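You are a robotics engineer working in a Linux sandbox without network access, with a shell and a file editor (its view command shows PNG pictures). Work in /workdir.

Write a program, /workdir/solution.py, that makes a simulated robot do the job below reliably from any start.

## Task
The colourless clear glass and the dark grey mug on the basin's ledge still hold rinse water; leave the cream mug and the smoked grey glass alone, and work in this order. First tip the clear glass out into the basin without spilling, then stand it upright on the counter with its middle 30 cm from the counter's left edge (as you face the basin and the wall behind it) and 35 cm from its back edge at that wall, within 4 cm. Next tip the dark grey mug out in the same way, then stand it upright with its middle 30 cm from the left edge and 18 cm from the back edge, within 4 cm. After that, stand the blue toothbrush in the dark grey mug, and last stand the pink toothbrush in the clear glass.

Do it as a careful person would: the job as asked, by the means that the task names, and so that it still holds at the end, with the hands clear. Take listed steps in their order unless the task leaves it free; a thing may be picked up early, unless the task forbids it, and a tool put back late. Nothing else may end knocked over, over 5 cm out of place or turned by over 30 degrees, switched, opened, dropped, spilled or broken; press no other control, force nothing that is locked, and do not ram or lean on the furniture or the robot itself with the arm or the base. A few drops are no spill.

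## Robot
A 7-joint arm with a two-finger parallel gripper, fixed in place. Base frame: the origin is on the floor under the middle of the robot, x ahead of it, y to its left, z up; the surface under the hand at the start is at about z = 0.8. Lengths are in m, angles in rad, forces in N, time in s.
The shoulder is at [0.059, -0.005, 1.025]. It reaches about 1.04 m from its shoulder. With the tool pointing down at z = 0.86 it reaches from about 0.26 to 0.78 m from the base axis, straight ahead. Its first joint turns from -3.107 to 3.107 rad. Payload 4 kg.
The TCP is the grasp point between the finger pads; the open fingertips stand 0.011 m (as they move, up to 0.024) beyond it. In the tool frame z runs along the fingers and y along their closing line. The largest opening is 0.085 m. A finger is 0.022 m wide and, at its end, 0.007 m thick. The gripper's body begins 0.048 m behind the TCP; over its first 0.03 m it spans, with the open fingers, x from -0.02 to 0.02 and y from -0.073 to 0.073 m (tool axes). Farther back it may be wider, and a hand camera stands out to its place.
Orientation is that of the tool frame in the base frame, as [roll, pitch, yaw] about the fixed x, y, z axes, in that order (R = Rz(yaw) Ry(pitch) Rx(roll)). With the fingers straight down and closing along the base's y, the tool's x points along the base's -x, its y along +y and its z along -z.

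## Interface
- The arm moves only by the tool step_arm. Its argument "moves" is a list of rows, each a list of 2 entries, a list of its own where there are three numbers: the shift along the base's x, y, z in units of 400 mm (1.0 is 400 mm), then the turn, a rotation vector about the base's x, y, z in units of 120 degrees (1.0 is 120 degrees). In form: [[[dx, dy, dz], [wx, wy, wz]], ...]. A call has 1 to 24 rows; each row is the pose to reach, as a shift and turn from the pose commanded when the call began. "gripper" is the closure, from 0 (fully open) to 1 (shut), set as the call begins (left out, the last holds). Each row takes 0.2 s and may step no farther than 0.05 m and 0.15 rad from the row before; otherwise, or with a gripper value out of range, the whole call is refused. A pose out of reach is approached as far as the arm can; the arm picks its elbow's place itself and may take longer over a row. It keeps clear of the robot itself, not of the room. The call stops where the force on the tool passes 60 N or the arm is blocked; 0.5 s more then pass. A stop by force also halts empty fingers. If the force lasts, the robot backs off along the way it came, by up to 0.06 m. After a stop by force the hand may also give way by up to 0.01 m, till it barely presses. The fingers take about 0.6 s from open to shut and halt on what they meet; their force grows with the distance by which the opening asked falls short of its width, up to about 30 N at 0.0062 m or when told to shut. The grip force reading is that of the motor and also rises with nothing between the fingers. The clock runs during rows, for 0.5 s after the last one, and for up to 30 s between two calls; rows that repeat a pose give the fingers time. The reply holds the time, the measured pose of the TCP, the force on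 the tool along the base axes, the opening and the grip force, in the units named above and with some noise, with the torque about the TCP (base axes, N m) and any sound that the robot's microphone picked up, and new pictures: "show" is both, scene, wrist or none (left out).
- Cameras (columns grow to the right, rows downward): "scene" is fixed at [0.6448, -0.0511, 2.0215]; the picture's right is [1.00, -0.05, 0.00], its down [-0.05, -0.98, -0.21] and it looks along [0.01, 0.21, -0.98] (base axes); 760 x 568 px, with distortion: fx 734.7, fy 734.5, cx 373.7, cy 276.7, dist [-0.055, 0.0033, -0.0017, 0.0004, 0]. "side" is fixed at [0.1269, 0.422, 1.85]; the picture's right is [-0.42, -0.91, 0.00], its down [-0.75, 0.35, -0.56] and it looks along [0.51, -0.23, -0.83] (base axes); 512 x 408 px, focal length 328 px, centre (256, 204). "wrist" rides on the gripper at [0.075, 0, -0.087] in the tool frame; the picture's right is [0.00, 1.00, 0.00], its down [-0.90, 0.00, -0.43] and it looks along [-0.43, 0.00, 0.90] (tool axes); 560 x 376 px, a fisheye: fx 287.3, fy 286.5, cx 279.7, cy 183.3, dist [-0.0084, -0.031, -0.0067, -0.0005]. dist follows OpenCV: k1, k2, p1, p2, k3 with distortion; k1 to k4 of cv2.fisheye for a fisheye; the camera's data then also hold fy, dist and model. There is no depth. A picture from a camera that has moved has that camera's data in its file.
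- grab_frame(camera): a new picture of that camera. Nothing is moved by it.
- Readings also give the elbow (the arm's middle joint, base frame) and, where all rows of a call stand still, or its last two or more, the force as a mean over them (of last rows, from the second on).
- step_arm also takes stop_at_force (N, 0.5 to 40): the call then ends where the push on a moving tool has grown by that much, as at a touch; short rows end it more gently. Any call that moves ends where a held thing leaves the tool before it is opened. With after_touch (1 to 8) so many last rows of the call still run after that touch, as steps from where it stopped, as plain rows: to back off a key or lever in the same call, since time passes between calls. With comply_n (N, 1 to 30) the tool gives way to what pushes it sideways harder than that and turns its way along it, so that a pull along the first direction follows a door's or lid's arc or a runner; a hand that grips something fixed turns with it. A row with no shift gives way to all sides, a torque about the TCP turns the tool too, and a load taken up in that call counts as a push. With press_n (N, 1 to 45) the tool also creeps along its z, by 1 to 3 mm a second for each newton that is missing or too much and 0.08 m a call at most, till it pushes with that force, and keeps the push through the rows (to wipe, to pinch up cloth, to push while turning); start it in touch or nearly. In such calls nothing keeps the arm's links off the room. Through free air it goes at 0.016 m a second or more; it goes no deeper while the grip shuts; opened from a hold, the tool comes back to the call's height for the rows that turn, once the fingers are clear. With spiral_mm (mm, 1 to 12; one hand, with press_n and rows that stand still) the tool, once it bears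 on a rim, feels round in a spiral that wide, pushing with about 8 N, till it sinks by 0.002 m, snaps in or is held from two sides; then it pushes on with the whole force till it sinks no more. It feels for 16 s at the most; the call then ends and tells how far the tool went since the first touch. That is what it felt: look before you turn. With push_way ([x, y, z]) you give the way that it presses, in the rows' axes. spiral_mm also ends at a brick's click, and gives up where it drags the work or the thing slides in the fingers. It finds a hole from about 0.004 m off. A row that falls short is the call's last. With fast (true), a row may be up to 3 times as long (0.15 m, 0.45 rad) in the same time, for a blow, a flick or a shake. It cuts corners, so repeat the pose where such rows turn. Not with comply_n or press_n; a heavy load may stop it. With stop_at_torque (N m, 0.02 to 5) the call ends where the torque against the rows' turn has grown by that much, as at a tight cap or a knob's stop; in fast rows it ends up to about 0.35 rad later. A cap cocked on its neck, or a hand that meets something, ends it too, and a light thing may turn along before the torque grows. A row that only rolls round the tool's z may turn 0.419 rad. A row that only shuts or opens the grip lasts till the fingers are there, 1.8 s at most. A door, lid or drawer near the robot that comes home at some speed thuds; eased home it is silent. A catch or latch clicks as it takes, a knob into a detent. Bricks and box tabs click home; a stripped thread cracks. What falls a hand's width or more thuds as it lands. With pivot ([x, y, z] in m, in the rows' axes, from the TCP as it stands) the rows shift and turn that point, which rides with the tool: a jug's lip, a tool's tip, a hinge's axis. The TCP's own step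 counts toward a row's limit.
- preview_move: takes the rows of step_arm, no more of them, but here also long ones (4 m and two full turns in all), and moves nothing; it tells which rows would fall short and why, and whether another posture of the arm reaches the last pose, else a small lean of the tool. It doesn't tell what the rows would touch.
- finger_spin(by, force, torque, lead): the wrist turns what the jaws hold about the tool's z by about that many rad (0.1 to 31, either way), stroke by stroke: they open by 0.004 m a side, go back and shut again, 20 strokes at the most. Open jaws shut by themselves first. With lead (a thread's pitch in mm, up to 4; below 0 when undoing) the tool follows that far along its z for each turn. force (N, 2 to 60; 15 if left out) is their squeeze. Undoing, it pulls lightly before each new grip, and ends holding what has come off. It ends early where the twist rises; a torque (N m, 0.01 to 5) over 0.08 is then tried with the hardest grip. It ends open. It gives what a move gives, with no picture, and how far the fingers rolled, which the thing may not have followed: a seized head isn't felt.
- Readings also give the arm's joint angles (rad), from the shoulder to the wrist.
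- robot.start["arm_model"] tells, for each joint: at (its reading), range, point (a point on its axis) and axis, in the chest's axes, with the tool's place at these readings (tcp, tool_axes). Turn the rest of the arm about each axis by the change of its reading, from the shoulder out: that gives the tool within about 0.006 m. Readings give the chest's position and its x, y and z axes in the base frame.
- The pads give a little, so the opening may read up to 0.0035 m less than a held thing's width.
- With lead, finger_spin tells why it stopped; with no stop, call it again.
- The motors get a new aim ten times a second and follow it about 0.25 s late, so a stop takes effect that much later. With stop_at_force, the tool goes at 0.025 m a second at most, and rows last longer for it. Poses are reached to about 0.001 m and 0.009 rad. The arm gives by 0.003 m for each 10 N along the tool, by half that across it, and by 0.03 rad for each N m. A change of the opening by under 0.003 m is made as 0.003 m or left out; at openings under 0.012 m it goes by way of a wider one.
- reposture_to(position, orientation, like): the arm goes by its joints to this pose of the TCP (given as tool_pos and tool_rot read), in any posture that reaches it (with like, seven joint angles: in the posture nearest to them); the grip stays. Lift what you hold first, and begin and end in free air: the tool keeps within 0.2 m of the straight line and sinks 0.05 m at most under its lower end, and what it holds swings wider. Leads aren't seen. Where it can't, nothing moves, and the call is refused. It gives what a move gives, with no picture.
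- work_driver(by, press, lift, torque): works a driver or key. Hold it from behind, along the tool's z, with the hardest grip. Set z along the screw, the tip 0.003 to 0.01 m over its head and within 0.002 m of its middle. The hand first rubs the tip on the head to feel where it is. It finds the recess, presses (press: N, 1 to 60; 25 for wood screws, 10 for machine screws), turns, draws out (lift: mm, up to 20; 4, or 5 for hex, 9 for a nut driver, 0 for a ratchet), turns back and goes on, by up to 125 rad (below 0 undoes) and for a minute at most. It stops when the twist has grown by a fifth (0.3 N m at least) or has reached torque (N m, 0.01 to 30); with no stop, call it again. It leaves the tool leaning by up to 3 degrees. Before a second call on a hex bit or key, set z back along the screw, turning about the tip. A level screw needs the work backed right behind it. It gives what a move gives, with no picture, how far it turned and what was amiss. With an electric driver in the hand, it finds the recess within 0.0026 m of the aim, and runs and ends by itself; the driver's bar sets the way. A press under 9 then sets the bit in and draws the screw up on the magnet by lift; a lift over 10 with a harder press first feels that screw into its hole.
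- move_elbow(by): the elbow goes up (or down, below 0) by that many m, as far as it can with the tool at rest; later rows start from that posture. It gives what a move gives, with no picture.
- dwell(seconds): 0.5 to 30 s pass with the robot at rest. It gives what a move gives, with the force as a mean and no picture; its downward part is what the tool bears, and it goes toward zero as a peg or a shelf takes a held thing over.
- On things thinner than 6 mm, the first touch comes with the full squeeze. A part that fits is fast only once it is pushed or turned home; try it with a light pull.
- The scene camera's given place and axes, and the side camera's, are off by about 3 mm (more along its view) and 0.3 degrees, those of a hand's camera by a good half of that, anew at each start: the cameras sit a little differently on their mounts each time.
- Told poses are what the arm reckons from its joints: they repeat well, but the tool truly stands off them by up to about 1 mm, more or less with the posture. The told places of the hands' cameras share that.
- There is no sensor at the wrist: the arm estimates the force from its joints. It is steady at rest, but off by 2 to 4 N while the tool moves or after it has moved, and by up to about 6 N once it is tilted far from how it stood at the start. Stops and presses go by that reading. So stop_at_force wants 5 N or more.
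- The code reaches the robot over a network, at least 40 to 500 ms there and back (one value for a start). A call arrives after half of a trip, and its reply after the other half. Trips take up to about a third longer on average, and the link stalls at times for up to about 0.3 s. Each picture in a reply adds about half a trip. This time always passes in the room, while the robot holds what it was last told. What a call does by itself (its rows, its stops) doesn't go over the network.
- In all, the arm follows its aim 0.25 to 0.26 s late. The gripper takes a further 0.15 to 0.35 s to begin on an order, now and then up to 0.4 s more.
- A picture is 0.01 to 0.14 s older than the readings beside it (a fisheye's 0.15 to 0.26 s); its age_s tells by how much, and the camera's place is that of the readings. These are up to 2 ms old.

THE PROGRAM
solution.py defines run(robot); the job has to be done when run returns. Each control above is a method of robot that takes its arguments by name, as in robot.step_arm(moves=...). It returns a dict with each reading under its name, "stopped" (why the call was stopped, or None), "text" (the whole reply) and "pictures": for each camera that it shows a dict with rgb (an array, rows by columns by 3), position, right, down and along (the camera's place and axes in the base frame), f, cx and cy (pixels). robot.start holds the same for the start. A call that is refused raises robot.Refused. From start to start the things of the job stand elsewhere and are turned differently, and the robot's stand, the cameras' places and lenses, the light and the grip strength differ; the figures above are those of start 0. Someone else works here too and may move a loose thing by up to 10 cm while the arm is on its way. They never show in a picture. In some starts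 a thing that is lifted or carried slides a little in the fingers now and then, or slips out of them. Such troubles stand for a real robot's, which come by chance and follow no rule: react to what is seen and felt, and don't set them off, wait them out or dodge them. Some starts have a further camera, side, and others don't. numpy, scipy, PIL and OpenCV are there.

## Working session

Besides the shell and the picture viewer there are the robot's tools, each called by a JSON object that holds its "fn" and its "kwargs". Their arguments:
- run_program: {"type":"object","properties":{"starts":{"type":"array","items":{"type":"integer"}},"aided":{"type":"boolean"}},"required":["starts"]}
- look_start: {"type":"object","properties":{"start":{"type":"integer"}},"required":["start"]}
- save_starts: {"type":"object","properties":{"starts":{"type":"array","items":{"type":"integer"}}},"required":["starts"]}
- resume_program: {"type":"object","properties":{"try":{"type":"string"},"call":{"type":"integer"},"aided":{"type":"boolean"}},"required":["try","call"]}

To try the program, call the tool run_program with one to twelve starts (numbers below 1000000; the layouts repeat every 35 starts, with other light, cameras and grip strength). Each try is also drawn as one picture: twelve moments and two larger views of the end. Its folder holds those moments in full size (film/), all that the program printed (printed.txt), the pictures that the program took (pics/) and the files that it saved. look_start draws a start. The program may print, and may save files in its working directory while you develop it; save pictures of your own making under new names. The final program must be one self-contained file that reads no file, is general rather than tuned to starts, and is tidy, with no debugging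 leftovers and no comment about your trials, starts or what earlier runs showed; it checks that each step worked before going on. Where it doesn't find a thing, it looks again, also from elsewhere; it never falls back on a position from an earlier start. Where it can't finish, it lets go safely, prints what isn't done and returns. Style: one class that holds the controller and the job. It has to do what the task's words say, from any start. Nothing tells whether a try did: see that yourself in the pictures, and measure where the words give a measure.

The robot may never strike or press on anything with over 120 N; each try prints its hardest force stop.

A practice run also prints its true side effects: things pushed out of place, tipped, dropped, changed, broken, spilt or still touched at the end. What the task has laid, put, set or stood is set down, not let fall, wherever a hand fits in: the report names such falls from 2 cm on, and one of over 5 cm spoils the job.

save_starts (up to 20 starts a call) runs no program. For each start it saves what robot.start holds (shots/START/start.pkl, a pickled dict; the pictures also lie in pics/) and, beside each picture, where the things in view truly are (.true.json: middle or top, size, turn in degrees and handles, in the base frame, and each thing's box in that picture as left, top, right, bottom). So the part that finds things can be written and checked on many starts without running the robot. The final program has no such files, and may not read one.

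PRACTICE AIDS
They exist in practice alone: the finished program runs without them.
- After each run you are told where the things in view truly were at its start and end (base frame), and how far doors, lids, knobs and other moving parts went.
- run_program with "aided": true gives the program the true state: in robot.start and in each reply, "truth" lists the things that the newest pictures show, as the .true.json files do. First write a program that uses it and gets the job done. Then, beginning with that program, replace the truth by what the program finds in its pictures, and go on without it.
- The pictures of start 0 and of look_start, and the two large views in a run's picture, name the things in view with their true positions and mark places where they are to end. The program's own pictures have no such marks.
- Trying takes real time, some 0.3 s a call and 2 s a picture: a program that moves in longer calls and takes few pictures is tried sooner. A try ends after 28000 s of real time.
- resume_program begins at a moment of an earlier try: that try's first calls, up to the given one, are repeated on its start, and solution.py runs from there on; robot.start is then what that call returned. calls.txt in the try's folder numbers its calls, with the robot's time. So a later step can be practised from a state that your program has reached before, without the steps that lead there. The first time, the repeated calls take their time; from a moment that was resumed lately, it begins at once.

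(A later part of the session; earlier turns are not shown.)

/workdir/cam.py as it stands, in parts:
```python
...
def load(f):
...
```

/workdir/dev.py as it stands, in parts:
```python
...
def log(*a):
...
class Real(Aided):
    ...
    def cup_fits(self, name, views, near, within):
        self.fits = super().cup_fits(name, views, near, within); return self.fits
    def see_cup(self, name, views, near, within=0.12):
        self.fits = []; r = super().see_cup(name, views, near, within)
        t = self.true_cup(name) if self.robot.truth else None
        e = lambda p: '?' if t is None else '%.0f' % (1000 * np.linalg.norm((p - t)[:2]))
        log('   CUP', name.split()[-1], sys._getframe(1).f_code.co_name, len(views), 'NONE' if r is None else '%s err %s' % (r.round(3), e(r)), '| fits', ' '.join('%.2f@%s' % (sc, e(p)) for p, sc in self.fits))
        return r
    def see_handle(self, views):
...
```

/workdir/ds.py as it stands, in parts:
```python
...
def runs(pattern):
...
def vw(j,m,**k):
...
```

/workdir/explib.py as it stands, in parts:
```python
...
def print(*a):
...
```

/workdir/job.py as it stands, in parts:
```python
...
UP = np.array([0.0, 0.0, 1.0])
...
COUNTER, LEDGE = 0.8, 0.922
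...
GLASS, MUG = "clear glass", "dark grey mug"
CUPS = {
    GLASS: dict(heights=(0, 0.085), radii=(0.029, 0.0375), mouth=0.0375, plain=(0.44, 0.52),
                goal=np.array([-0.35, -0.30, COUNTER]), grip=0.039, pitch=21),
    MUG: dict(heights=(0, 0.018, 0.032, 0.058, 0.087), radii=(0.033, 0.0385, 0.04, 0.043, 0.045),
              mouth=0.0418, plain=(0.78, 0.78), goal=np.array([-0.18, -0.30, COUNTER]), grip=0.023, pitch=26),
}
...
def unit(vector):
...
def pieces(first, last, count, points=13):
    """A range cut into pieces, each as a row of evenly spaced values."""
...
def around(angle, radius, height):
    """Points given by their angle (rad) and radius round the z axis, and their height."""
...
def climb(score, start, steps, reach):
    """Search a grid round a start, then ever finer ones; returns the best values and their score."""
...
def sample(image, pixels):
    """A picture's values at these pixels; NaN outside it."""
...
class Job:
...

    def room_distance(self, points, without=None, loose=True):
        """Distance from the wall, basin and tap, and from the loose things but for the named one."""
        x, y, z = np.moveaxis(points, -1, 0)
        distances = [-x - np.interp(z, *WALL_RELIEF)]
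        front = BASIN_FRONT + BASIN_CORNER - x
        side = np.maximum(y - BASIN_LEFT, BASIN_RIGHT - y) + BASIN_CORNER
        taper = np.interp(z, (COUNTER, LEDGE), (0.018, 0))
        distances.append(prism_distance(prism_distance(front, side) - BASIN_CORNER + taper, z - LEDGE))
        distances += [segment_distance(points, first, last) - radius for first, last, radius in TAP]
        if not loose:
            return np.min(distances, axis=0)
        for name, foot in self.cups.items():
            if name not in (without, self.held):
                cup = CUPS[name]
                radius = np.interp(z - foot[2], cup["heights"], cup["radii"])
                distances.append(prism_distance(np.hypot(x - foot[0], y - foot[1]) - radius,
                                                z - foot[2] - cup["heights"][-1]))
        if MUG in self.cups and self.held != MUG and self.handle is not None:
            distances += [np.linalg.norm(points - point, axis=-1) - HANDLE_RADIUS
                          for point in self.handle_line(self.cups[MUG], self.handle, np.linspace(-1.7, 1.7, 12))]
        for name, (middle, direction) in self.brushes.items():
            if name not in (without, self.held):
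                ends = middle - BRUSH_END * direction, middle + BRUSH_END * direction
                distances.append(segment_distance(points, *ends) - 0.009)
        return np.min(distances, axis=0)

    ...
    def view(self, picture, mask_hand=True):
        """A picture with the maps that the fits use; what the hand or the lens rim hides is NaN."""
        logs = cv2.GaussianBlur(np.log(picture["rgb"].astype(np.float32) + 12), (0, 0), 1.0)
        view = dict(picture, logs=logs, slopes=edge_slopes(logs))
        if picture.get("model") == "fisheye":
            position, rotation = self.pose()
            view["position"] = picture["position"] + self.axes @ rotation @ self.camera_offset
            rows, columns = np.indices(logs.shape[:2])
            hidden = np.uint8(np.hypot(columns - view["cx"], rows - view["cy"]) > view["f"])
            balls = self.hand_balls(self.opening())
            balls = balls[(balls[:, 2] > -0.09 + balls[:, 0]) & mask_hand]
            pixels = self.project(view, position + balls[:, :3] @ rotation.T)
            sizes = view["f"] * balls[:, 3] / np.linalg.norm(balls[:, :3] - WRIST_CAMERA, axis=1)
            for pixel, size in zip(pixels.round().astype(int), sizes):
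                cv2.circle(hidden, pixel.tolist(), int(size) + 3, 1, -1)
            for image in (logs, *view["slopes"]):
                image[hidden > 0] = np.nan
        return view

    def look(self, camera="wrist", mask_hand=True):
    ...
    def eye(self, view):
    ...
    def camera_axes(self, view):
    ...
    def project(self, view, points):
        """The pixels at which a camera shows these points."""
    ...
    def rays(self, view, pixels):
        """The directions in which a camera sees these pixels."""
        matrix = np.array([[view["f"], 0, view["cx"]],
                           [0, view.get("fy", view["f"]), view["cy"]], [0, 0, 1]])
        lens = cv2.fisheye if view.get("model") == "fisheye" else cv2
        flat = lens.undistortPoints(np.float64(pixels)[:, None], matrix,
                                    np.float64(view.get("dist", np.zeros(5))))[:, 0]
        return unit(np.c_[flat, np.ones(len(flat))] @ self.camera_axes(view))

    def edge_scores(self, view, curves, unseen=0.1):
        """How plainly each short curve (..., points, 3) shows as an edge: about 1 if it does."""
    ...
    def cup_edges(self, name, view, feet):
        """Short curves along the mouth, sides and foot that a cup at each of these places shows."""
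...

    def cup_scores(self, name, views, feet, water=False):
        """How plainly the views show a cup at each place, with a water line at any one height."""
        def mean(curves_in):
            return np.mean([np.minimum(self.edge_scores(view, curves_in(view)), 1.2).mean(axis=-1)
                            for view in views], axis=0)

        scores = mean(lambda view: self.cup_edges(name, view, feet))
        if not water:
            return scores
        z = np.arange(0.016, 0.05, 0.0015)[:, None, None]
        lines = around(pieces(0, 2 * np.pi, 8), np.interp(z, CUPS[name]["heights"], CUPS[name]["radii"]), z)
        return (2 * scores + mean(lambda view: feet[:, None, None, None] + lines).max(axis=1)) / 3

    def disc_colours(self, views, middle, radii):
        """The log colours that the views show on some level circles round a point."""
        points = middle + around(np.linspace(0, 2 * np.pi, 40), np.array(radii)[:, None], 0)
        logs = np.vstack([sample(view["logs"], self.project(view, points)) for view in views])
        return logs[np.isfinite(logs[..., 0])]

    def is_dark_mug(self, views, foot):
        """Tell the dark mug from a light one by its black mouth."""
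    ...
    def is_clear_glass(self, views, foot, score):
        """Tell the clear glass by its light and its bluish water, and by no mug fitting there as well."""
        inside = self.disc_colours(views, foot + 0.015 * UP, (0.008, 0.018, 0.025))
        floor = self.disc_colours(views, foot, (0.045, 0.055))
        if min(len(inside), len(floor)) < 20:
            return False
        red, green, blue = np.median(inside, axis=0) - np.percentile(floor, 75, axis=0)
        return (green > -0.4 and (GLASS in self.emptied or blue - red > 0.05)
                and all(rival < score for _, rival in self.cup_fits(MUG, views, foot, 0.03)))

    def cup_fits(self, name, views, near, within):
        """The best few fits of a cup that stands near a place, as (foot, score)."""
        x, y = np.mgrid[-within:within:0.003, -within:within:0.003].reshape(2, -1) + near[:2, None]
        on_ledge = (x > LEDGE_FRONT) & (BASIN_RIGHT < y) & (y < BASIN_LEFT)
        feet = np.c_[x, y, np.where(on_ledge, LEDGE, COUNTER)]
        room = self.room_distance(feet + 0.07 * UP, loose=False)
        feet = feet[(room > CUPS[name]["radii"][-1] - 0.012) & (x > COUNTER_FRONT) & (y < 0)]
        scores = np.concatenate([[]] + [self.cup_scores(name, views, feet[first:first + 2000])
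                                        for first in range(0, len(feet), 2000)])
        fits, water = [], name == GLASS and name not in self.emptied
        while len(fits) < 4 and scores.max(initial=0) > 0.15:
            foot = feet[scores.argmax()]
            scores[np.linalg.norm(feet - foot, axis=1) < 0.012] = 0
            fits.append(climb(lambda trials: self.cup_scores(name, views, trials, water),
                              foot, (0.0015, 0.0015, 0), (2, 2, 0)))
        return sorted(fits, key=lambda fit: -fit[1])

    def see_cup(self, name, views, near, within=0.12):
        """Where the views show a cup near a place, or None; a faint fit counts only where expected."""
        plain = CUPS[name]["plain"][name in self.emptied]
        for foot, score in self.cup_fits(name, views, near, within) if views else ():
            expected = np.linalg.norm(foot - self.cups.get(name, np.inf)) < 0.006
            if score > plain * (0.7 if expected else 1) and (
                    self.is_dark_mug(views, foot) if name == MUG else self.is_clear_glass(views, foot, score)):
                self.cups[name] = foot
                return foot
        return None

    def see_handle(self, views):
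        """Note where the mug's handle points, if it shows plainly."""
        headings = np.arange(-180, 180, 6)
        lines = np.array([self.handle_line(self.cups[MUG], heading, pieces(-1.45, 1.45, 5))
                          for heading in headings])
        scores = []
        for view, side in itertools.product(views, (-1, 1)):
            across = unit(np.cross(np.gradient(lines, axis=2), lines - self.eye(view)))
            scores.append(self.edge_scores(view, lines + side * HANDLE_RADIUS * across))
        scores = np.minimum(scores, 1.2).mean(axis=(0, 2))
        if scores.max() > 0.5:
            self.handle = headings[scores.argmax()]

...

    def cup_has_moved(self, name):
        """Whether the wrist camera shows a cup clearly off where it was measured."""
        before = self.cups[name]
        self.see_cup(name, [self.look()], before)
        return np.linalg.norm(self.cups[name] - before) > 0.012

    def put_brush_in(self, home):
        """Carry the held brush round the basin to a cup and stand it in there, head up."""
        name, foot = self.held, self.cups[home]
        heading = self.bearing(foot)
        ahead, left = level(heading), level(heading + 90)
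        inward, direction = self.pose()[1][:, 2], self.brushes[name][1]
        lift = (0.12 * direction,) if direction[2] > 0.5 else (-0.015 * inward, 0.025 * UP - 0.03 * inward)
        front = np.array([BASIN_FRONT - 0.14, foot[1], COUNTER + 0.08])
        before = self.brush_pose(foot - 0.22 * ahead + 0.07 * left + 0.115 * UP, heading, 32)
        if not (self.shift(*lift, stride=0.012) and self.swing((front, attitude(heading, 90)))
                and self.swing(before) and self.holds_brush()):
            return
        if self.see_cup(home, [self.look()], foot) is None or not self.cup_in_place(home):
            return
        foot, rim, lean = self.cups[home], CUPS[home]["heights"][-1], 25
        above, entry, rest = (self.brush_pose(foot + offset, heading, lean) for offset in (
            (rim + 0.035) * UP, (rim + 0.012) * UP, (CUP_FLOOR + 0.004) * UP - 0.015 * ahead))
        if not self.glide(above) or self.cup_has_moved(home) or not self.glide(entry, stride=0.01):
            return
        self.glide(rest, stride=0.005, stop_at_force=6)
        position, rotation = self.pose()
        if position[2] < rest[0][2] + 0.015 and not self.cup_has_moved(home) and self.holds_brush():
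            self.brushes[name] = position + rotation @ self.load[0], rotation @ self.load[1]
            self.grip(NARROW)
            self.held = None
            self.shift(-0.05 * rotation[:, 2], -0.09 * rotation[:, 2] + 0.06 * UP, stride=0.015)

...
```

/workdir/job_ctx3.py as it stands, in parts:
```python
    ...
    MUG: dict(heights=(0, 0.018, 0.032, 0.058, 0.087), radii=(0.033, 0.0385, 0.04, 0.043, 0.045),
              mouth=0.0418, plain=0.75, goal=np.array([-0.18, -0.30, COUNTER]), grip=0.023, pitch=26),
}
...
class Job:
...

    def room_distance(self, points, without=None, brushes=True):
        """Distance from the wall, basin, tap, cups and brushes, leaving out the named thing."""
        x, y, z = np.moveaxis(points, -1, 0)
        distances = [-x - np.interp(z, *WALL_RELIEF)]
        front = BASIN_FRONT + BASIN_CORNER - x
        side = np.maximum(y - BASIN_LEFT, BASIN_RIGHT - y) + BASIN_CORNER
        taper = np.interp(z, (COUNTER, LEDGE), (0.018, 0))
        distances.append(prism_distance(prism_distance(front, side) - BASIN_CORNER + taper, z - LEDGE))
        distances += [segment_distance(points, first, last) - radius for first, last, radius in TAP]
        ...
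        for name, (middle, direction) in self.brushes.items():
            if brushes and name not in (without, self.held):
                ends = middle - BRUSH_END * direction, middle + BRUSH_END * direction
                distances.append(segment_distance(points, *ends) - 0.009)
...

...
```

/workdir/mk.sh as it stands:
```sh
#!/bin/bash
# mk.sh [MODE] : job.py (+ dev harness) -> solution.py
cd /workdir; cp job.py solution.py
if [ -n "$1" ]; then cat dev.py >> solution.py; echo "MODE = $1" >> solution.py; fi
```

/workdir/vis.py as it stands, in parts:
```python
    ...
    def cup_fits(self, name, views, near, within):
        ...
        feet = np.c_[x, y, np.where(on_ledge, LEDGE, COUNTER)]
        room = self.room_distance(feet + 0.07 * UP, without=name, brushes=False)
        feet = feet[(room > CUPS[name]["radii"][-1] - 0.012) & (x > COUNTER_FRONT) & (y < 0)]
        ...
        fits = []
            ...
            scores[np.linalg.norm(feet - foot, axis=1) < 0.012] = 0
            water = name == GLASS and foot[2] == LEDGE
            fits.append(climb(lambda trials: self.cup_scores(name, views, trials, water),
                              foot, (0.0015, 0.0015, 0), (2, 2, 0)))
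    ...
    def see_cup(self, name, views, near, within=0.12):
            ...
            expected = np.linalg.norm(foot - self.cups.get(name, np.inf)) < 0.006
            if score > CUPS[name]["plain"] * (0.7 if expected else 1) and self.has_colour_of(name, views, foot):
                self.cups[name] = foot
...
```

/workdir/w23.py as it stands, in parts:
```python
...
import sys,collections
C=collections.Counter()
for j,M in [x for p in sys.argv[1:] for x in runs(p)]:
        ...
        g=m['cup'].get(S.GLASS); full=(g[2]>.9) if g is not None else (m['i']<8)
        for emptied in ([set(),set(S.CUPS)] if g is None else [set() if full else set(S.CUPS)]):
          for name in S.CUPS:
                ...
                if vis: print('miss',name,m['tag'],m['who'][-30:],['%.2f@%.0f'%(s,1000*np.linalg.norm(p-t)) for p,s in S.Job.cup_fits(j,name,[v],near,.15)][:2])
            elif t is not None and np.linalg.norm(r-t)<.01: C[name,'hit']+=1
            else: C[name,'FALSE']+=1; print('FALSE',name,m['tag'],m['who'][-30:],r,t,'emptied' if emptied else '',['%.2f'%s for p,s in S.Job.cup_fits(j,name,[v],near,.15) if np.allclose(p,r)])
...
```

View /workdir/v/a.png

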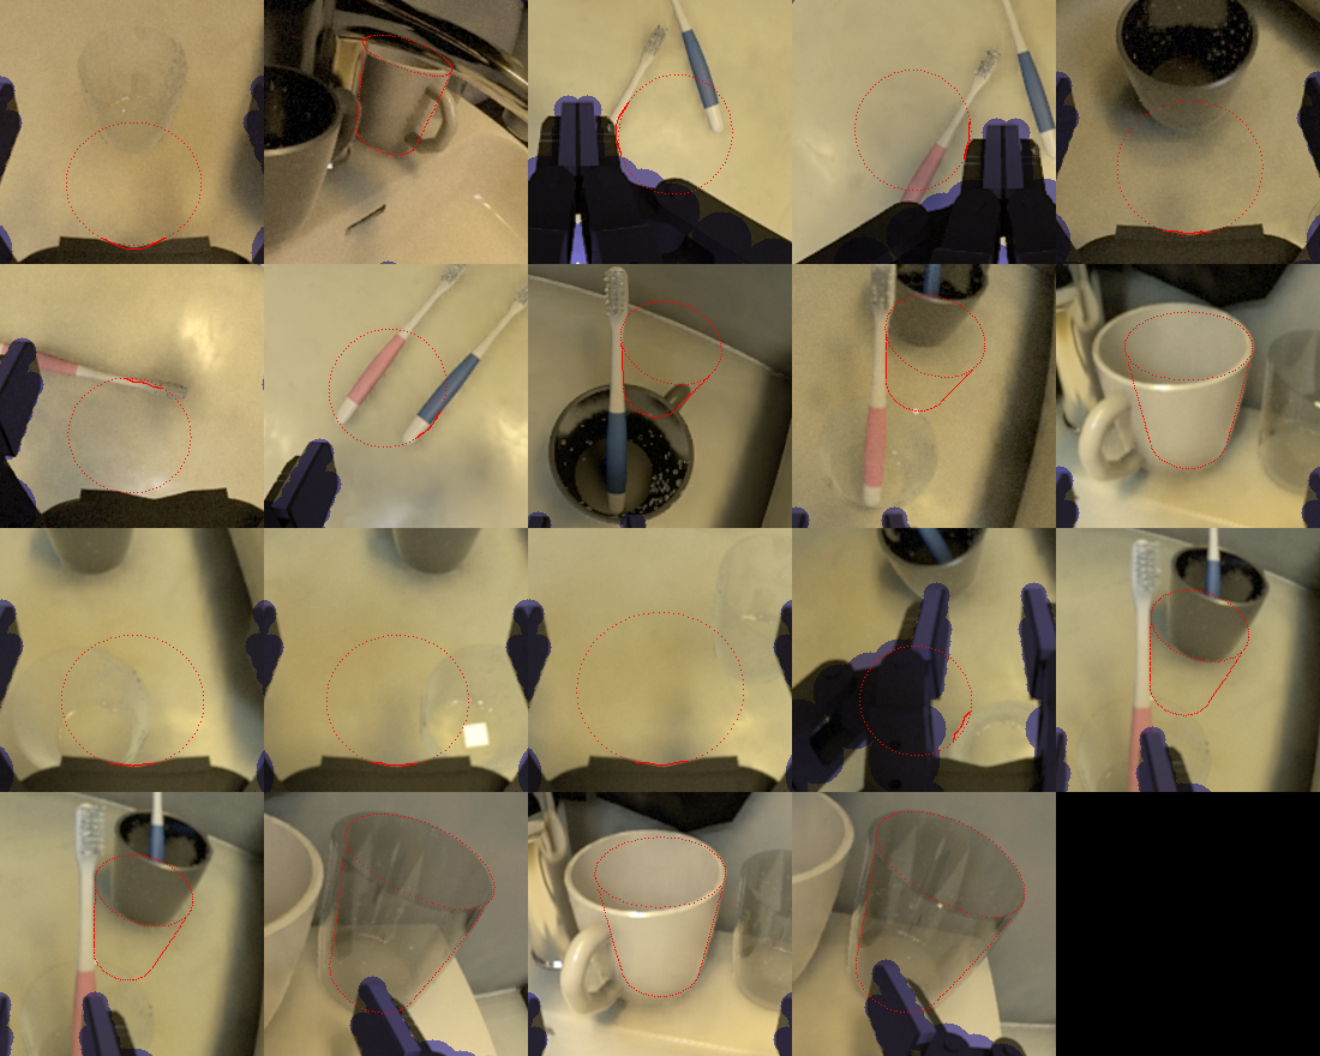

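```bash
cd /workdir && python3 - <<'P'
s=open('job.py').read()
def rep(a,b,n=1):
    global s
    assert s.count(a)==n,(s.count(a),a); s=s.replace(a,b)
def between(a,b,new):
    global s
    i=s.index(a); k=s.index(b,i); s=s[:i]+new+s[k:]
rep("(balls[:, 2] > -0.09 + balls[:, 0])","(balls[:, 2] > balls[:, 0] - 0.12)")
between("    def cup_scores(","    def disc_colours(",'''    def outline_score(self, views, curves_in):
        """The mean score of the curves (..., curves, points, 3) of an outline, by their size in each view."""
        total = 0
        for view in views:
            curves = curves_in(view)
            sizes = np.linalg.norm(np.diff(unit(curves[..., ::4, :] - self.eye(view)), axis=-2), axis=-1)
            total += np.average(np.minimum(self.edge_scores(view, curves), 1.2), axis=-1, weights=sizes.sum(axis=-1))
        return total / len(views)

    def cup_scores(self, name, views, feet, water=False):
        """How plainly the views show a cup at each place, with a water line at any one height."""
        scores = self.outline_score(views, lambda view: self.cup_edges(name, view, feet))
        if not water:
            return scores
        z = np.arange(0.016, 0.05, 0.0015)[:, None, None]
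        lines = around(pieces(0, 2 * np.pi, 8), np.interp(z, CUPS[name]["heights"], CUPS[name]["radii"]), z)
        return (2 * scores + self.outline_score(views, lambda _: feet[:, None, None, None] + lines).max(axis=1)) / 3

''')
rep("(GLASS in self.emptied or blue - red > 0.05)","(foot[2] < LEDGE or blue - red > 0.05)")
rep("        fits, water = [], name == GLASS and name not in self.emptied\n","        fits = []\n")
rep("            fits.append(climb(","            water = name == GLASS and foot[2] == LEDGE\n            fits.append(climb(")
rep('''        plain = CUPS[name]["plain"][name in self.emptied]\n''','')
rep("score > plain * (0.7",'score > CUPS[name]["plain"] * (0.7')
rep("plain=(0.44, 0.52),","plain=0.45,"); rep("plain=(0.78, 0.78),","plain=0.75,")
open('job.py','w').write(s)
s=open('w23.py').read()
s=s.replace("for emptied in ([set(),set(S.CUPS)] if g is None else [set() if full else set(S.CUPS)]):","for emptied in [set()]:").replace("C[name,'hit']+=1","C[name,'hit']+=1; H[name,t[2]>.9].append(S.Job.cup_scores(j,name,[v],r[None],name==S.GLASS and t[2]>.9)[0])").replace("C=collections.Counter()","C=collections.Counter(); H=collections.defaultdict(list)")
s+="for k in H: print(k,np.percentile(H[k],[0,5,25,50,100]).round(2))\n"
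open('w23.py','w').write(s)
P
./mk.sh Real; (python3 w23.py 'runs/008*' > /tmp/a.txt &  python3 w23.py 'runs/010*' 'runs/012*' > /tmp/b.txt; wait); grep -hv ^miss /tmp/a.txt /tmp/b.txt; grep -h ^miss /tmp/a.txt /tmp/b.txt | grep -v "has_moved" | cut -c1-130 | head -70
```

```text
FALSE clear glass 008_start12:130 put_brush_in/picture [-0.0538 -0.2915  0.8   ] [-0.356 -0.312  0.8  ]  ['0.46']
FALSE clear glass 008_start16:129 put_brush_in/picture [-0.0563 -0.2852  0.8   ] [-0.367 -0.31   0.8  ]  ['0.49']
FALSE clear glass 008_start17:101 measure_brush/picture [-0.5923 -0.2102  0.8   ] [-0.354 -0.306  0.8  ]  ['0.46']
FALSE clear glass 008_start17:134 measure_brush/picture [-0.7529 -0.1693  0.8   ] [-0.354 -0.306  0.8  ]  ['0.46']
FALSE clear glass 008_start17:151 put_brush_in/picture [-0.0514 -0.2948  0.8   ] [-0.354 -0.306  0.8  ]  ['0.48']
FALSE clear glass 008_start25:067 settle_cup/picture [-0.2496 -0.2391  0.8   ] [-0.352 -0.304  0.8  ]  ['0.51']
FALSE clear glass 008_start25:153 put_brush_in/picture [-0.049  -0.2921  0.8   ] [-0.352 -0.304  0.8  ]  ['0.52']
FALSE clear glass 008_start6:094 measure_brush/picture [-0.7559 -0.1891  0.8   ] [-0.352 -0.305  0.8  ]  ['0.47']
FALSE clear glass 008_start6:165 put_brush_in/picture [-0.0499 -0.294   0.8   ] [-0.352 -0.305  0.8  ]  ['0.46']
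FALSE clear glass 008_start8:076 measure_brush/picture [-0.5897 -0.4136  0.8   ] [-0.353 -0.306  0.8  ]  ['0.45']
FALSE clear glass 008_start8:131 put_brush_in/picture [-0.0495 -0.2915  0.8   ] [-0.353 -0.306  0.8  ]  ['0.47']
FALSE clear glass 008_start8:141 measure_brush/picture [-0.2529 -0.3136  0.8   ] [-0.353 -0.306  0.8  ]  ['0.51']
[(('clear glass', 'FALSE'), 12), (('clear glass', 'hit'), 47), (('clear glass', 'miss'), 3), (('clear glass', 'none'), 94), (('dark grey mug', 'hit'), 56), (('dark grey mug', 'miss'), 13), (('dark grey mug', 'none'), 87)]
('clear glass', np.True_) [0.52 0.54 0.58 0.7  0.79]
('dark grey mug', np.True_) [0.77 0.87 1.07 1.11 1.17]
('clear glass', np.False_) [0.46 0.51 0.62 0.7  1.01]
('dark grey mug', np.False_) [0.79 0.81 0.85 1.01 1.12]
FALSE clear glass 010_start10:028 look_at/picture [-0.5655 -0.3494  0.8   ] [-0.061 -0.467  0.922]  ['0.53']
FALSE clear glass 010_start13:028 look_at/picture [-0.6771 -0.2825  0.8   ] [-0.04  -0.462  0.922]  ['0.46']
FALSE clear glass 010_start15:032 look_at/picture [-0.6999 -0.3406  0.8   ] [-0.062 -0.461  0.922]  ['0.56']
FALSE clear glass 010_start16:038 look_at/picture [-0.6922 -0.3558  0.8   ] [-0.044 -0.463  0.922]  ['0.51']
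FALSE clear glass 010_start2:030 look_at/picture [-0.7232 -0.4453  0.8   ] [-0.063 -0.507  0.922]  ['0.46']
FALSE clear glass 010_start5:028 look_at/picture [-0.7434 -0.4232  0.8   ] [-0.052 -0.463  0.922]  ['0.46']
FALSE clear glass 012_start0:050 find_things/find_brush/look_at [-0.7713 -0.2953  0.8   ] [-0.078 -0.454  0.922]  ['0.46']
FALSE clear glass 012_start0:266 settle_cup/find_cup/look_at [-0.244  -0.2978  0.8   ] [-0.369 -0.298  0.8  ]  ['0.48']
FALSE clear glass 012_start0:439 settle_cup/find_cup/look_at [-0.255 -0.298  0.8  ] [-0.369 -0.298  0.8  ]  ['0.59']
FALSE clear glass 012_start0:469 settle_cup/find_cup/look_at [-0.2557 -0.2983  0.8   ] [-0.369 -0.298  0.8  ]  ['0.60']
FALSE clear glass 012_start13:361 put_brush_in/cup_has_moved [-0.0521 -0.2802  0.8   ] [-0.337 -0.309  0.8  ]  ['0.51']
FALSE clear glass 012_start13:365 put_brush_in/cup_has_moved [-0.0976 -0.2647  0.8   ] [-0.337 -0.309  0.8  ]  ['0.51']
FALSE clear glass 012_start13:377 settle_cup/find_cup/look_at [-0.2291 -0.3192  0.8   ] [-0.337 -0.309  0.8  ]  ['0.48']
FALSE clear glass 012_start13:412 check_all/settle_cup/take_cup [-0.0454 -0.845   0.922 ] [-0.337 -0.309  0.8  ]  ['0.48']
[(('clear glass', 'FALSE'), 14), (('clear glass', 'hit'), 57), (('clear glass', 'miss'), 9), (('clear glass', 'none'), 57), (('dark grey mug', 'hit'), 59), (('dark grey mug', 'miss'), 2), (('dark grey mug', 'none'), 76)]
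('clear glass', np.True_) [0.46 0.48 0.56 0.61 0.75]
('dark grey mug', np.True_) [0.78 0.83 1.05 1.09 1.16]
('clear glass', np.False_) [0.5  0.52 0.61 0.66 0.95]
('dark grey mug', np.False_) [0.8  0.83 0.91 1.07 1.19]
miss clear glass 008_start12:013 take_cup/picture ['0.50@92', '0.42@84']
miss dark grey mug 008_start12:107 measure_brush/picture ['0.62@5', '0.55@14']
miss dark grey mug 008_start12:130 put_brush_in/picture ['0.58@5', '0.42@129']
miss dark grey mug 008_start16:106 measure_brush/picture ['0.70@3', '0.52@19']
miss dark grey mug 008_start17:129 measure_brush/picture ['0.74@5', '0.51@16']
miss dark grey mug 008_start17:151 put_brush_in/picture ['0.54@2', '0.46@132']
miss clear glass 008_start25:089 put_brush_in/picture ['0.57@165', '0.51@143']
miss dark grey mug 008_start25:131 measure_brush/picture ['0.66@4', '0.57@16']
miss dark grey mug 008_start25:153 put_brush_in/picture ['0.52@2', '0.40@59']
miss dark grey mug 008_start28:108 measure_brush/picture ['0.69@4', '0.52@16']
miss clear glass 008_start6:012 take_cup/picture ['0.53@98', '0.42@87']
miss dark grey mug 008_start6:143 measure_brush/picture ['0.70@5', '0.48@11']
miss dark grey mug 008_start6:165 put_brush_in/picture ['0.61@4', '0.44@134']
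miss dark grey mug 008_start8:108 measure_brush/picture ['0.66@3', '0.53@16']
miss dark grey mug 008_start8:109 measure_brush/picture ['0.67@4', '0.55@16']
miss dark grey mug 008_start8:131 put_brush_in/picture ['0.55@1', '0.39@133']
miss clear glass 010_start30:020 look_at/picture ['0.51@126', '0.51@120']
miss clear glass 012_start0:436 settle_cup/find_cup/look_at ['0.76@183', '0.72@187']
miss clear glass 012_start0:466 settle_cup/find_cup/look_at ['0.78@183', '0.74@188']
miss clear glass 012_start13:191 settle_cup/find_cup/look_at ['0.73@143', '0.70@154']
miss clear glass 012_start13:194 settle_cup/find_cup/look_at ['0.68@144', '0.65@152']
miss clear glass 012_start13:380 settle_cup/find_cup/look_at ['0.77@146', '0.53@227']
```

```bash
cd /workdir && cat > w25.py <<'E'
from ds import *
import sys,collections,pickle,warnings
warnings.simplefilter('ignore')
def veil(j,v,foot):
    c=S.CUPS[S.GLASS]; a=np.linspace(0,2*np.pi,48,endpoint=False)
    px=j.project(v,foot+S.around(a,np.array(c['radii'])[:,None],np.array(c['heights'])[:,None]).reshape(-1,3))
    mid=px.mean(0); hull=cv2.convexHull(px.astype(np.float32))[:,0]; d=np.c_[np.cos(a),np.sin(a)]
    e=np.roll(hull,-1,0)-hull; n=unit(np.c_[e[:,1],-e[:,0]]); h=((hull-mid)*n).sum(1); n*=np.sign(h)[:,None]; h=abs(h)
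    r=(h/np.maximum(d@n.T,1e-6)).min(1)
    I,O=(S.sample(v['logs'],mid+(r+np.array(k)[:,None])[...,None]*d).mean(0) for k in((-4,-5,-6,-7),(4,5,6,7)))
    D=I-O; D=D[np.isfinite(D[:,0])]
    if len(D)<12: return None
    return np.median(D[:,1]),np.median(D[:,2]-D[:,0]),np.median(D[:,0]),np.mean((D[:,0]<-.03)&(D[:,0]>-.35))
out=[]
for j,M in [x for p in sys.argv[2:] for x in runs(p)]:
    for m in M:
        if m['camera']!='wrist' or m['held'] in S.CUPS: continue
        v=vw(j,m); eye=j.eye(v); a=j.camera_axes(v)[2]; near=eye+a*(.87-eye[2])/a[2]
        if np.linalg.norm(near-eye)>.36: continue
        j.cups={}; t=m['cup'].get(S.GLASS)
        for p,s in S.Job.cup_fits(j,S.GLASS,[v],near,.15):
            e=np.linalg.norm(p-t) if t is not None else 1
            if s>.36 and not .007<e<.03: out.append((m['tag'],e<.01,p[2]>.9,s,veil(j,v,p),S.Job.is_clear_glass(j,[v],p,s)))
pickle.dump(out,open(sys.argv[1],'wb'))
E
(python3 w25.py /tmp/a.pkl 'runs/008*' &  python3 w25.py /tmp/b.pkl 'runs/010*' 'runs/012*'; wait); cat > w26.py <<'E'
import pickle,numpy as np
O=[o for f in('/tmp/a.pkl','/tmp/b.pkl') for o in pickle.load(open(f,'rb')) if o[4] and o[5]]
for ledge in(0,1):
  for true in (1,0):
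    L=[o for o in O if o[1]==true and o[2]==ledge]; print('ledge',ledge,'true',true,len(L))
    if L:
      for k,n in enumerate(('g','b-r','r','frac')): print('   ',n,np.percentile([o[4][k] for o in L],[0,5,25,50,75,95,100]).round(3))
      print('    score',np.percentile([o[3] for o in L],[0,5,25,50,75,95,100]).round(3))
print([(o[0],round(o[3],2),np.round(o[4],2).tolist()) for o in O if not o[1] and not o[2] and o[4][3]>.5])
print([(o[0],round(o[3],2),np.round(o[4],2).tolist()) for o in O if o[1] and not o[2] and o[4][3]<.65])
E
python3 w26.py | sed 's/np.float64//g'
```

```text
ledge 0 true 1 74
    g [-0.122 -0.11  -0.092 -0.071 -0.053 -0.007  0.064]
    b-r [0.002 0.023 0.042 0.055 0.077 0.119 0.137]
    r [-0.13  -0.123 -0.107 -0.093 -0.07  -0.025  0.056]
    frac [0.259 0.478 0.694 0.792 0.85  0.943 1.   ]
    score [0.448 0.502 0.604 0.668 0.723 0.904 1.01 ]
ledge 0 true 0 165
    g [-0.777 -0.11  -0.034  0.009  0.039  0.094  0.283]
    b-r [-0.11  -0.025 -0.007  0.001  0.012  0.033  0.104]
    r [-0.783 -0.106 -0.027  0.008  0.038  0.097  0.226]
    frac [0.    0.    0.042 0.154 0.333 0.542 0.742]
    score [0.36  0.366 0.383 0.412 0.455 0.51  0.6  ]
ledge 1 true 1 34
    g [-0.124 -0.106 -0.091 -0.076 -0.061 -0.045 -0.042]
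    b-r [-0.008 -0.007  0.003  0.012  0.03   0.045  0.055]
    r [-0.15  -0.133 -0.111 -0.082 -0.065 -0.053 -0.045]
    frac [0.5   0.514 0.562 0.604 0.661 0.736 0.771]
    score [0.463 0.496 0.569 0.626 0.7   0.779 0.792]
ledge 1 true 0 3
    g [-0.232 -0.212 -0.132 -0.033 -0.031 -0.029 -0.029]
    b-r [-0.025 -0.022 -0.009  0.007  0.008  0.009  0.009]
    r [-0.205 -0.188 -0.123 -0.042 -0.037 -0.033 -0.032]
    frac [0.375 0.377 0.385 0.396 0.573 0.715 0.75 ]
    score [0.363 0.364 0.369 0.375 0.427 0.469 0.48 ]
[('008_start12:140', (0.43), [-0.11, 0.01, -0.11, 0.52]), ('008_start17:101', (0.46), [-0.04, 0.01, -0.04, 0.67]), ('008_start25:163', (0.43), [-0.14, 0.02, -0.15, 0.62]), ('010_start13:028', (0.46), [-0.03, 0.01, -0.04, 0.69]), ('010_start18:028', (0.37), [-0.04, 0.0, -0.04, 0.73]), ('012_start0:415', (0.44), [-0.22, 0.03, -0.23, 0.53]), ('012_start0:436', (0.36), [-0.04, 0.02, -0.05, 0.52]), ('012_start0:466', (0.37), [-0.04, 0.02, -0.05, 0.54]), ('012_start0:480', (0.42), [-0.06, -0.0, -0.05, 0.62]), ('012_start0:484', (0.37), [-0.07, 0.02, -0.07, 0.74]), ('012_start13:150', (0.51), [-0.12, 0.0, -0.12, 0.73]), ('012_start13:206', (0.49), [-0.05, 0.01, -0.05, 0.52]), ('012_start13:217', (0.47), [-0.06, 0.01, -0.06, 0.54]), ('012_start13:217', (0.44), [-0.05, 0.01, -0.05, 0.52]), ('012_start13:377', (0.48), [-0.15, 0.01, -0.15, 0.67])]
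[('008_start12:138', (0.65), [-0.05, 0.12, -0.07, 0.58]), ('012_start0:239', (0.69), [0.06, 0.03, 0.06, 0.33]), ('012_start0:439', (0.58), [-0.03, 0.08, -0.04, 0.54]), ('012_start0:469', (0.58), [-0.02, 0.08, -0.03, 0.54]), ('012_start13:150', (0.52), [0.0, 0.01, -0.0, 0.26]), ('012_start13:153', (0.9), [0.01, 0.04, -0.01, 0.44]), ('012_start13:240', (0.65), [-0.01, 0.08, -0.03, 0.5]), ('012_start13:251', (0.63), [-0.05, 0.02, -0.06, 0.58]), ('012_start13:287', (0.53), [0.05, 0.0, 0.04, 0.3])]
```

```bash
cd /workdir && python3 - <<'P'
s=open('job.py').read()
def rep(a,b,n=1):
    global s
    assert s.count(a)==n,(s.count(a),a); s=s.replace(a,b)
def between(a,b,new):
    global s
    i=s.index(a); k=s.index(b,i); s=s[:i]+new+s[k:]
rep("self.room_distance(feet + 0.07 * UP, loose=False)","self.room_distance(feet + 0.07 * UP, without=name, brushes=False)")
rep('''without=None, loose=True):
        """Distance from the wall, basin and tap, and from the loose things but for the named one."""''','''without=None, brushes=True):
        """Distance from the wall, basin, tap, cups and brushes, leaving out the named thing."""''')
rep('''        if not loose:
            return np.min(distances, axis=0)
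''','')
rep('''            if name not in (without, self.held):
                ends =''','''            if brushes and name not in (without, self.held):
                ends =''')
between("    def see_cup(","    def see_handle(",'''    def see_cup(self, name, views, near, within=0.12):
        """Where the views show a cup near a place, or None; a fit counts more where it is expected."""
        expected = self.cups.get(name, np.inf)
        fits = [(foot, score + 0.13 * (np.linalg.norm(foot - expected) < 0.006))
                for foot, score in (self.cup_fits(name, views, near, within) if views else ())]
        for foot, score in sorted(fits, key=lambda fit: -fit[1]):
            if score > CUPS[name]["plain"] and (
                    self.is_dark_mug(views, foot) if name == MUG else self.is_clear_glass(views, foot, score)):
                self.cups[name] = foot
                return foot
        return None

    def cup_has_moved(self, name):
        """Whether the wrist camera shows a cup plainly, and clearly off where it was measured."""
        return any(score > CUPS[name]["plain"] + 0.15 and np.linalg.norm(foot - self.cups[name]) > 0.03
                   for foot, score in self.cup_fits(name, [self.look()], self.cups[name], 0.11))

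''')
i=s.rindex("    def cup_has_moved("); k=s.index("    def put_brush_in(",i); s=s[:i]+s[k:]
rep("        return sorted(fits, key=lambda fit: -fit[1])\n\n    def see_cup","        return fits\n\n    def see_cup")
open('job.py','w').write(s)
s=open('dev.py').read()
s=s.replace("""        self.fits = super().cup_fits(name, views, near, within); return self.fits""","""        f = super().cup_fits(name, views, near, within); who = sys._getframe(1).f_code.co_name
        if who == 'is_clear_glass': self.rival = max([sc for _, sc in f], default=0)
        else: self.fits = sorted(f, key=lambda x: -x[1])[:3]
        if who == 'cup_has_moved': log('   MOVED?', ' '.join('%.2f@%.0f' % (sc, 1000 * np.linalg.norm(p - near)) for p, sc in self.fits))
        return f""").replace("self.fits = []; r","self.fits = []; self.rival = 0; r").replace("for p, sc in self.fits))\n        return r","for p, sc in self.fits), 'rival %.2f' % self.rival if self.rival else '')\n        return r")
open('dev.py','w').write(s)
P
./mk.sh Real; cat > sm.sh <<'E'
#!/bin/bash
# summary of logs
for d in "$@"; do echo "== $d"; grep -E "^   |REFUSED|stopped|cpu|Error" $d/log.txt | grep -v "touch_down" | cut -c1-170; done
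E
chmod +x sm.sh
```

```text
(no output)
```

{"fn": "run_program", "kwargs": {"starts": [0,13,10,16], "aided": true}}

```text
start 0: the program ran to its end; ended at 441 s after 255 calls; force stops 0; side effects: none; picture: runs/013_start0/film.png
truly, at the start (base frame, m): clear glass middle [0.922, 0.166, 0.965], turned -179.0 degrees; basin middle [0.781, -0.05, 0.861], turned -90.0 degrees; left counter top top [0.73, 0.36, 0.8], turned -90.0 degrees; mug middle [0.947, 0.013, 0.966], turned -40.0 degrees; toothbrush middle [0.501, 0.374, 0.808], turned 89.0 degrees; toothbrush middle [0.372, 0.388, 0.808], turned 30.0 degrees; towel middle [0.322, -0.35, 0.81], its own corners [[0.232, -0.162, 0.808], [0.192, -0.523, 0.809], [0.432, -0.531, 0.805], [0.431, -0.166, 0.804]], 46% lying open
truly, at the end (base frame, m): clear glass middle [0.631, 0.322, 0.843], turned -158.0 degrees; basin middle [0.781, -0.05, 0.861], turned -90.0 degrees; left counter top top [0.73, 0.36, 0.8], turned -90.0 degrees; mug middle [0.836, 0.312, 0.844], turned -31.0 degrees; toothbrush middle [0.847, 0.329, 0.882], turned 24.0 degrees; toothbrush middle [0.655, 0.333, 0.889], turned 27.0 degrees; hairbrush middle [0.526, 0.563, 0.82], turned -42.0 degrees; top left vanity drawer middle [0.4, 0.41, 0.678], slid to 0.0 (shut 0.0, open 0.465)
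truly, parts that move: pop-up plug slides from 0 (shut) to 11 (open) mm: -0 at the start, -0 to -0 on the way, -0 at the end; tap lever turns from 0 (shut) to 24 (open) degrees: -0 at the start, -0 to -0 on the way, -0 at the end; tap heat collar turns from -45 (shut) to 45 (open) degrees: -33 at the start, -33 to -33 on the way, -33 at the end; top left vanity drawer slides from 0 (shut) to 465 (open) mm: 0 at the start, 0 to 0 on the way, 0 at the end
The job is done.

start 13: the program ran to its end; ended at 517 s after 291 calls; force stops 0; side effects: none; picture: runs/013_start13/film.png
truly, at the start (base frame, m): clear glass middle [0.96, 0.108, 0.965], turned -96.0 degrees; basin middle [0.781, -0.1, 0.861], turned -90.0 degrees; left counter top top [0.73, 0.31, 0.8], turned -90.0 degrees; mug middle [0.947, -0.037, 0.966], turned -40.0 degrees; toothbrush middle [0.497, 0.167, 0.808], turned 5.0 degrees; toothbrush middle [0.402, 0.257, 0.808], turned -144.0 degrees
truly, at the end (base frame, m): clear glass middle [0.639, 0.268, 0.843], turned -80.0 degrees; basin middle [0.781, -0.1, 0.861], turned -90.0 degrees; left counter top top [0.73, 0.31, 0.8], turned -90.0 degrees; mug middle [0.831, 0.26, 0.844], turned -37.0 degrees; toothbrush middle [0.842, 0.277, 0.882], turned 17.0 degrees; toothbrush middle [0.664, 0.278, 0.889], turned 22.0 degrees; hairbrush middle [0.526, 0.513, 0.82], turned -42.0 degrees
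truly, parts that move: pop-up plug slides from 0 (shut) to 11 (open) mm: -0 at the start, -0 to -0 on the way, -0 at the end; tap lever turns from 0 (shut) to 24 (open) degrees: -0 at the start, -0 to -0 on the way, -0 at the end; tap heat collar turns from -45 (shut) to 45 (open) degrees: -33 at the start, -33 to -33 on the way, -33 at the end
The job is done.

start 10: the program ran to its end; ended at 460 s after 262 calls; force stops 0; side effects: none; picture: runs/013_start10/film.png
truly, at the start (base frame, m): clear glass middle [0.989, -0.247, 0.965], turned 116.0 degrees; basin middle [0.831, -0.45, 0.861], turned -90.0 degrees; left counter top top [0.78, -0.04, 0.8], turned -90.0 degrees; mug middle [0.997, -0.387, 0.966], turned -40.0 degrees; toothbrush middle [0.481, -0.187, 0.808], turned -166.0 degrees; toothbrush middle [0.424, 0.001, 0.808], turned 43.0 degrees
truly, at the end (base frame, m): clear glass middle [0.702, -0.08, 0.843], turned 125.0 degrees; basin middle [0.831, -0.45, 0.861], turned -90.0 degrees; left counter top top [0.78, -0.04, 0.8], turned -90.0 degrees; mug middle [0.887, -0.096, 0.844], turned -49.0 degrees; toothbrush middle [0.902, -0.083, 0.882], turned -6.0 degrees; toothbrush middle [0.729, -0.083, 0.889], turned -9.0 degrees; hairbrush middle [0.576, 0.163, 0.82], turned -42.0 degrees
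truly, parts that move: tap lever turns from 0 (shut) to 24 (open) degrees: -0 at the start, -0 to -0 on the way, -0 at the end; tap heat collar turns from -45 (shut) to 45 (open) degrees: -33 at the start, -33 to -33 on the way, -33 at the end; pop-up plug slides from 0 (shut) to 11 (open) mm: -0 at the start, -0 to -0 on the way, -0 at the end
Trouble: the arm was stopped while it carried the dark grey mug
The job is done.

start 16: the program ran to its end; ended at 453 s after 214 calls; force stops 0; side effects: none; picture: runs/013_start16/film.png
truly, at the start (base frame, m): clear glass middle [0.207, -0.956, 0.965], turned 82.0 degrees; basin middle [0.0, -0.781, 0.861], turned 180.0 degrees; left counter top top [0.41, -0.73, 0.8], turned 180.0 degrees; mug middle [0.055, -0.926, 0.966], turned 175.0 degrees; toothbrush middle [0.174, -0.49, 0.808], turned 149.0 degrees; toothbrush middle [0.445, -0.404, 0.808], turned 116.0 degrees
truly, at the end (base frame, m): clear glass middle [0.36, -0.632, 0.843], turned 100.0 degrees; basin middle [0.0, -0.781, 0.861], turned 180.0 degrees; left counter top top [0.41, -0.73, 0.8], turned 180.0 degrees; mug middle [0.363, -0.823, 0.844], turned -172.0 degrees; toothbrush middle [0.39, -0.846, 0.882], turned -70.0 degrees; toothbrush middle [0.375, -0.655, 0.889], turned -62.0 degrees; hairbrush middle [0.613, -0.526, 0.82], turned -132.0 degrees
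truly, parts that move: pop-up plug slides from 0 (shut) to 11 (open) mm: -0 at the start, -0 to -0 on the way, -0 at the end; tap lever turns from 0 (shut) to 24 (open) degrees: -0 at the start, -0 to -0 on the way, -0 at the end; tap heat collar turns from -45 (shut) to 45 (open) degrees: -33 at the start, -33 to -33 on the way, -33 at the end
The job is done.
```

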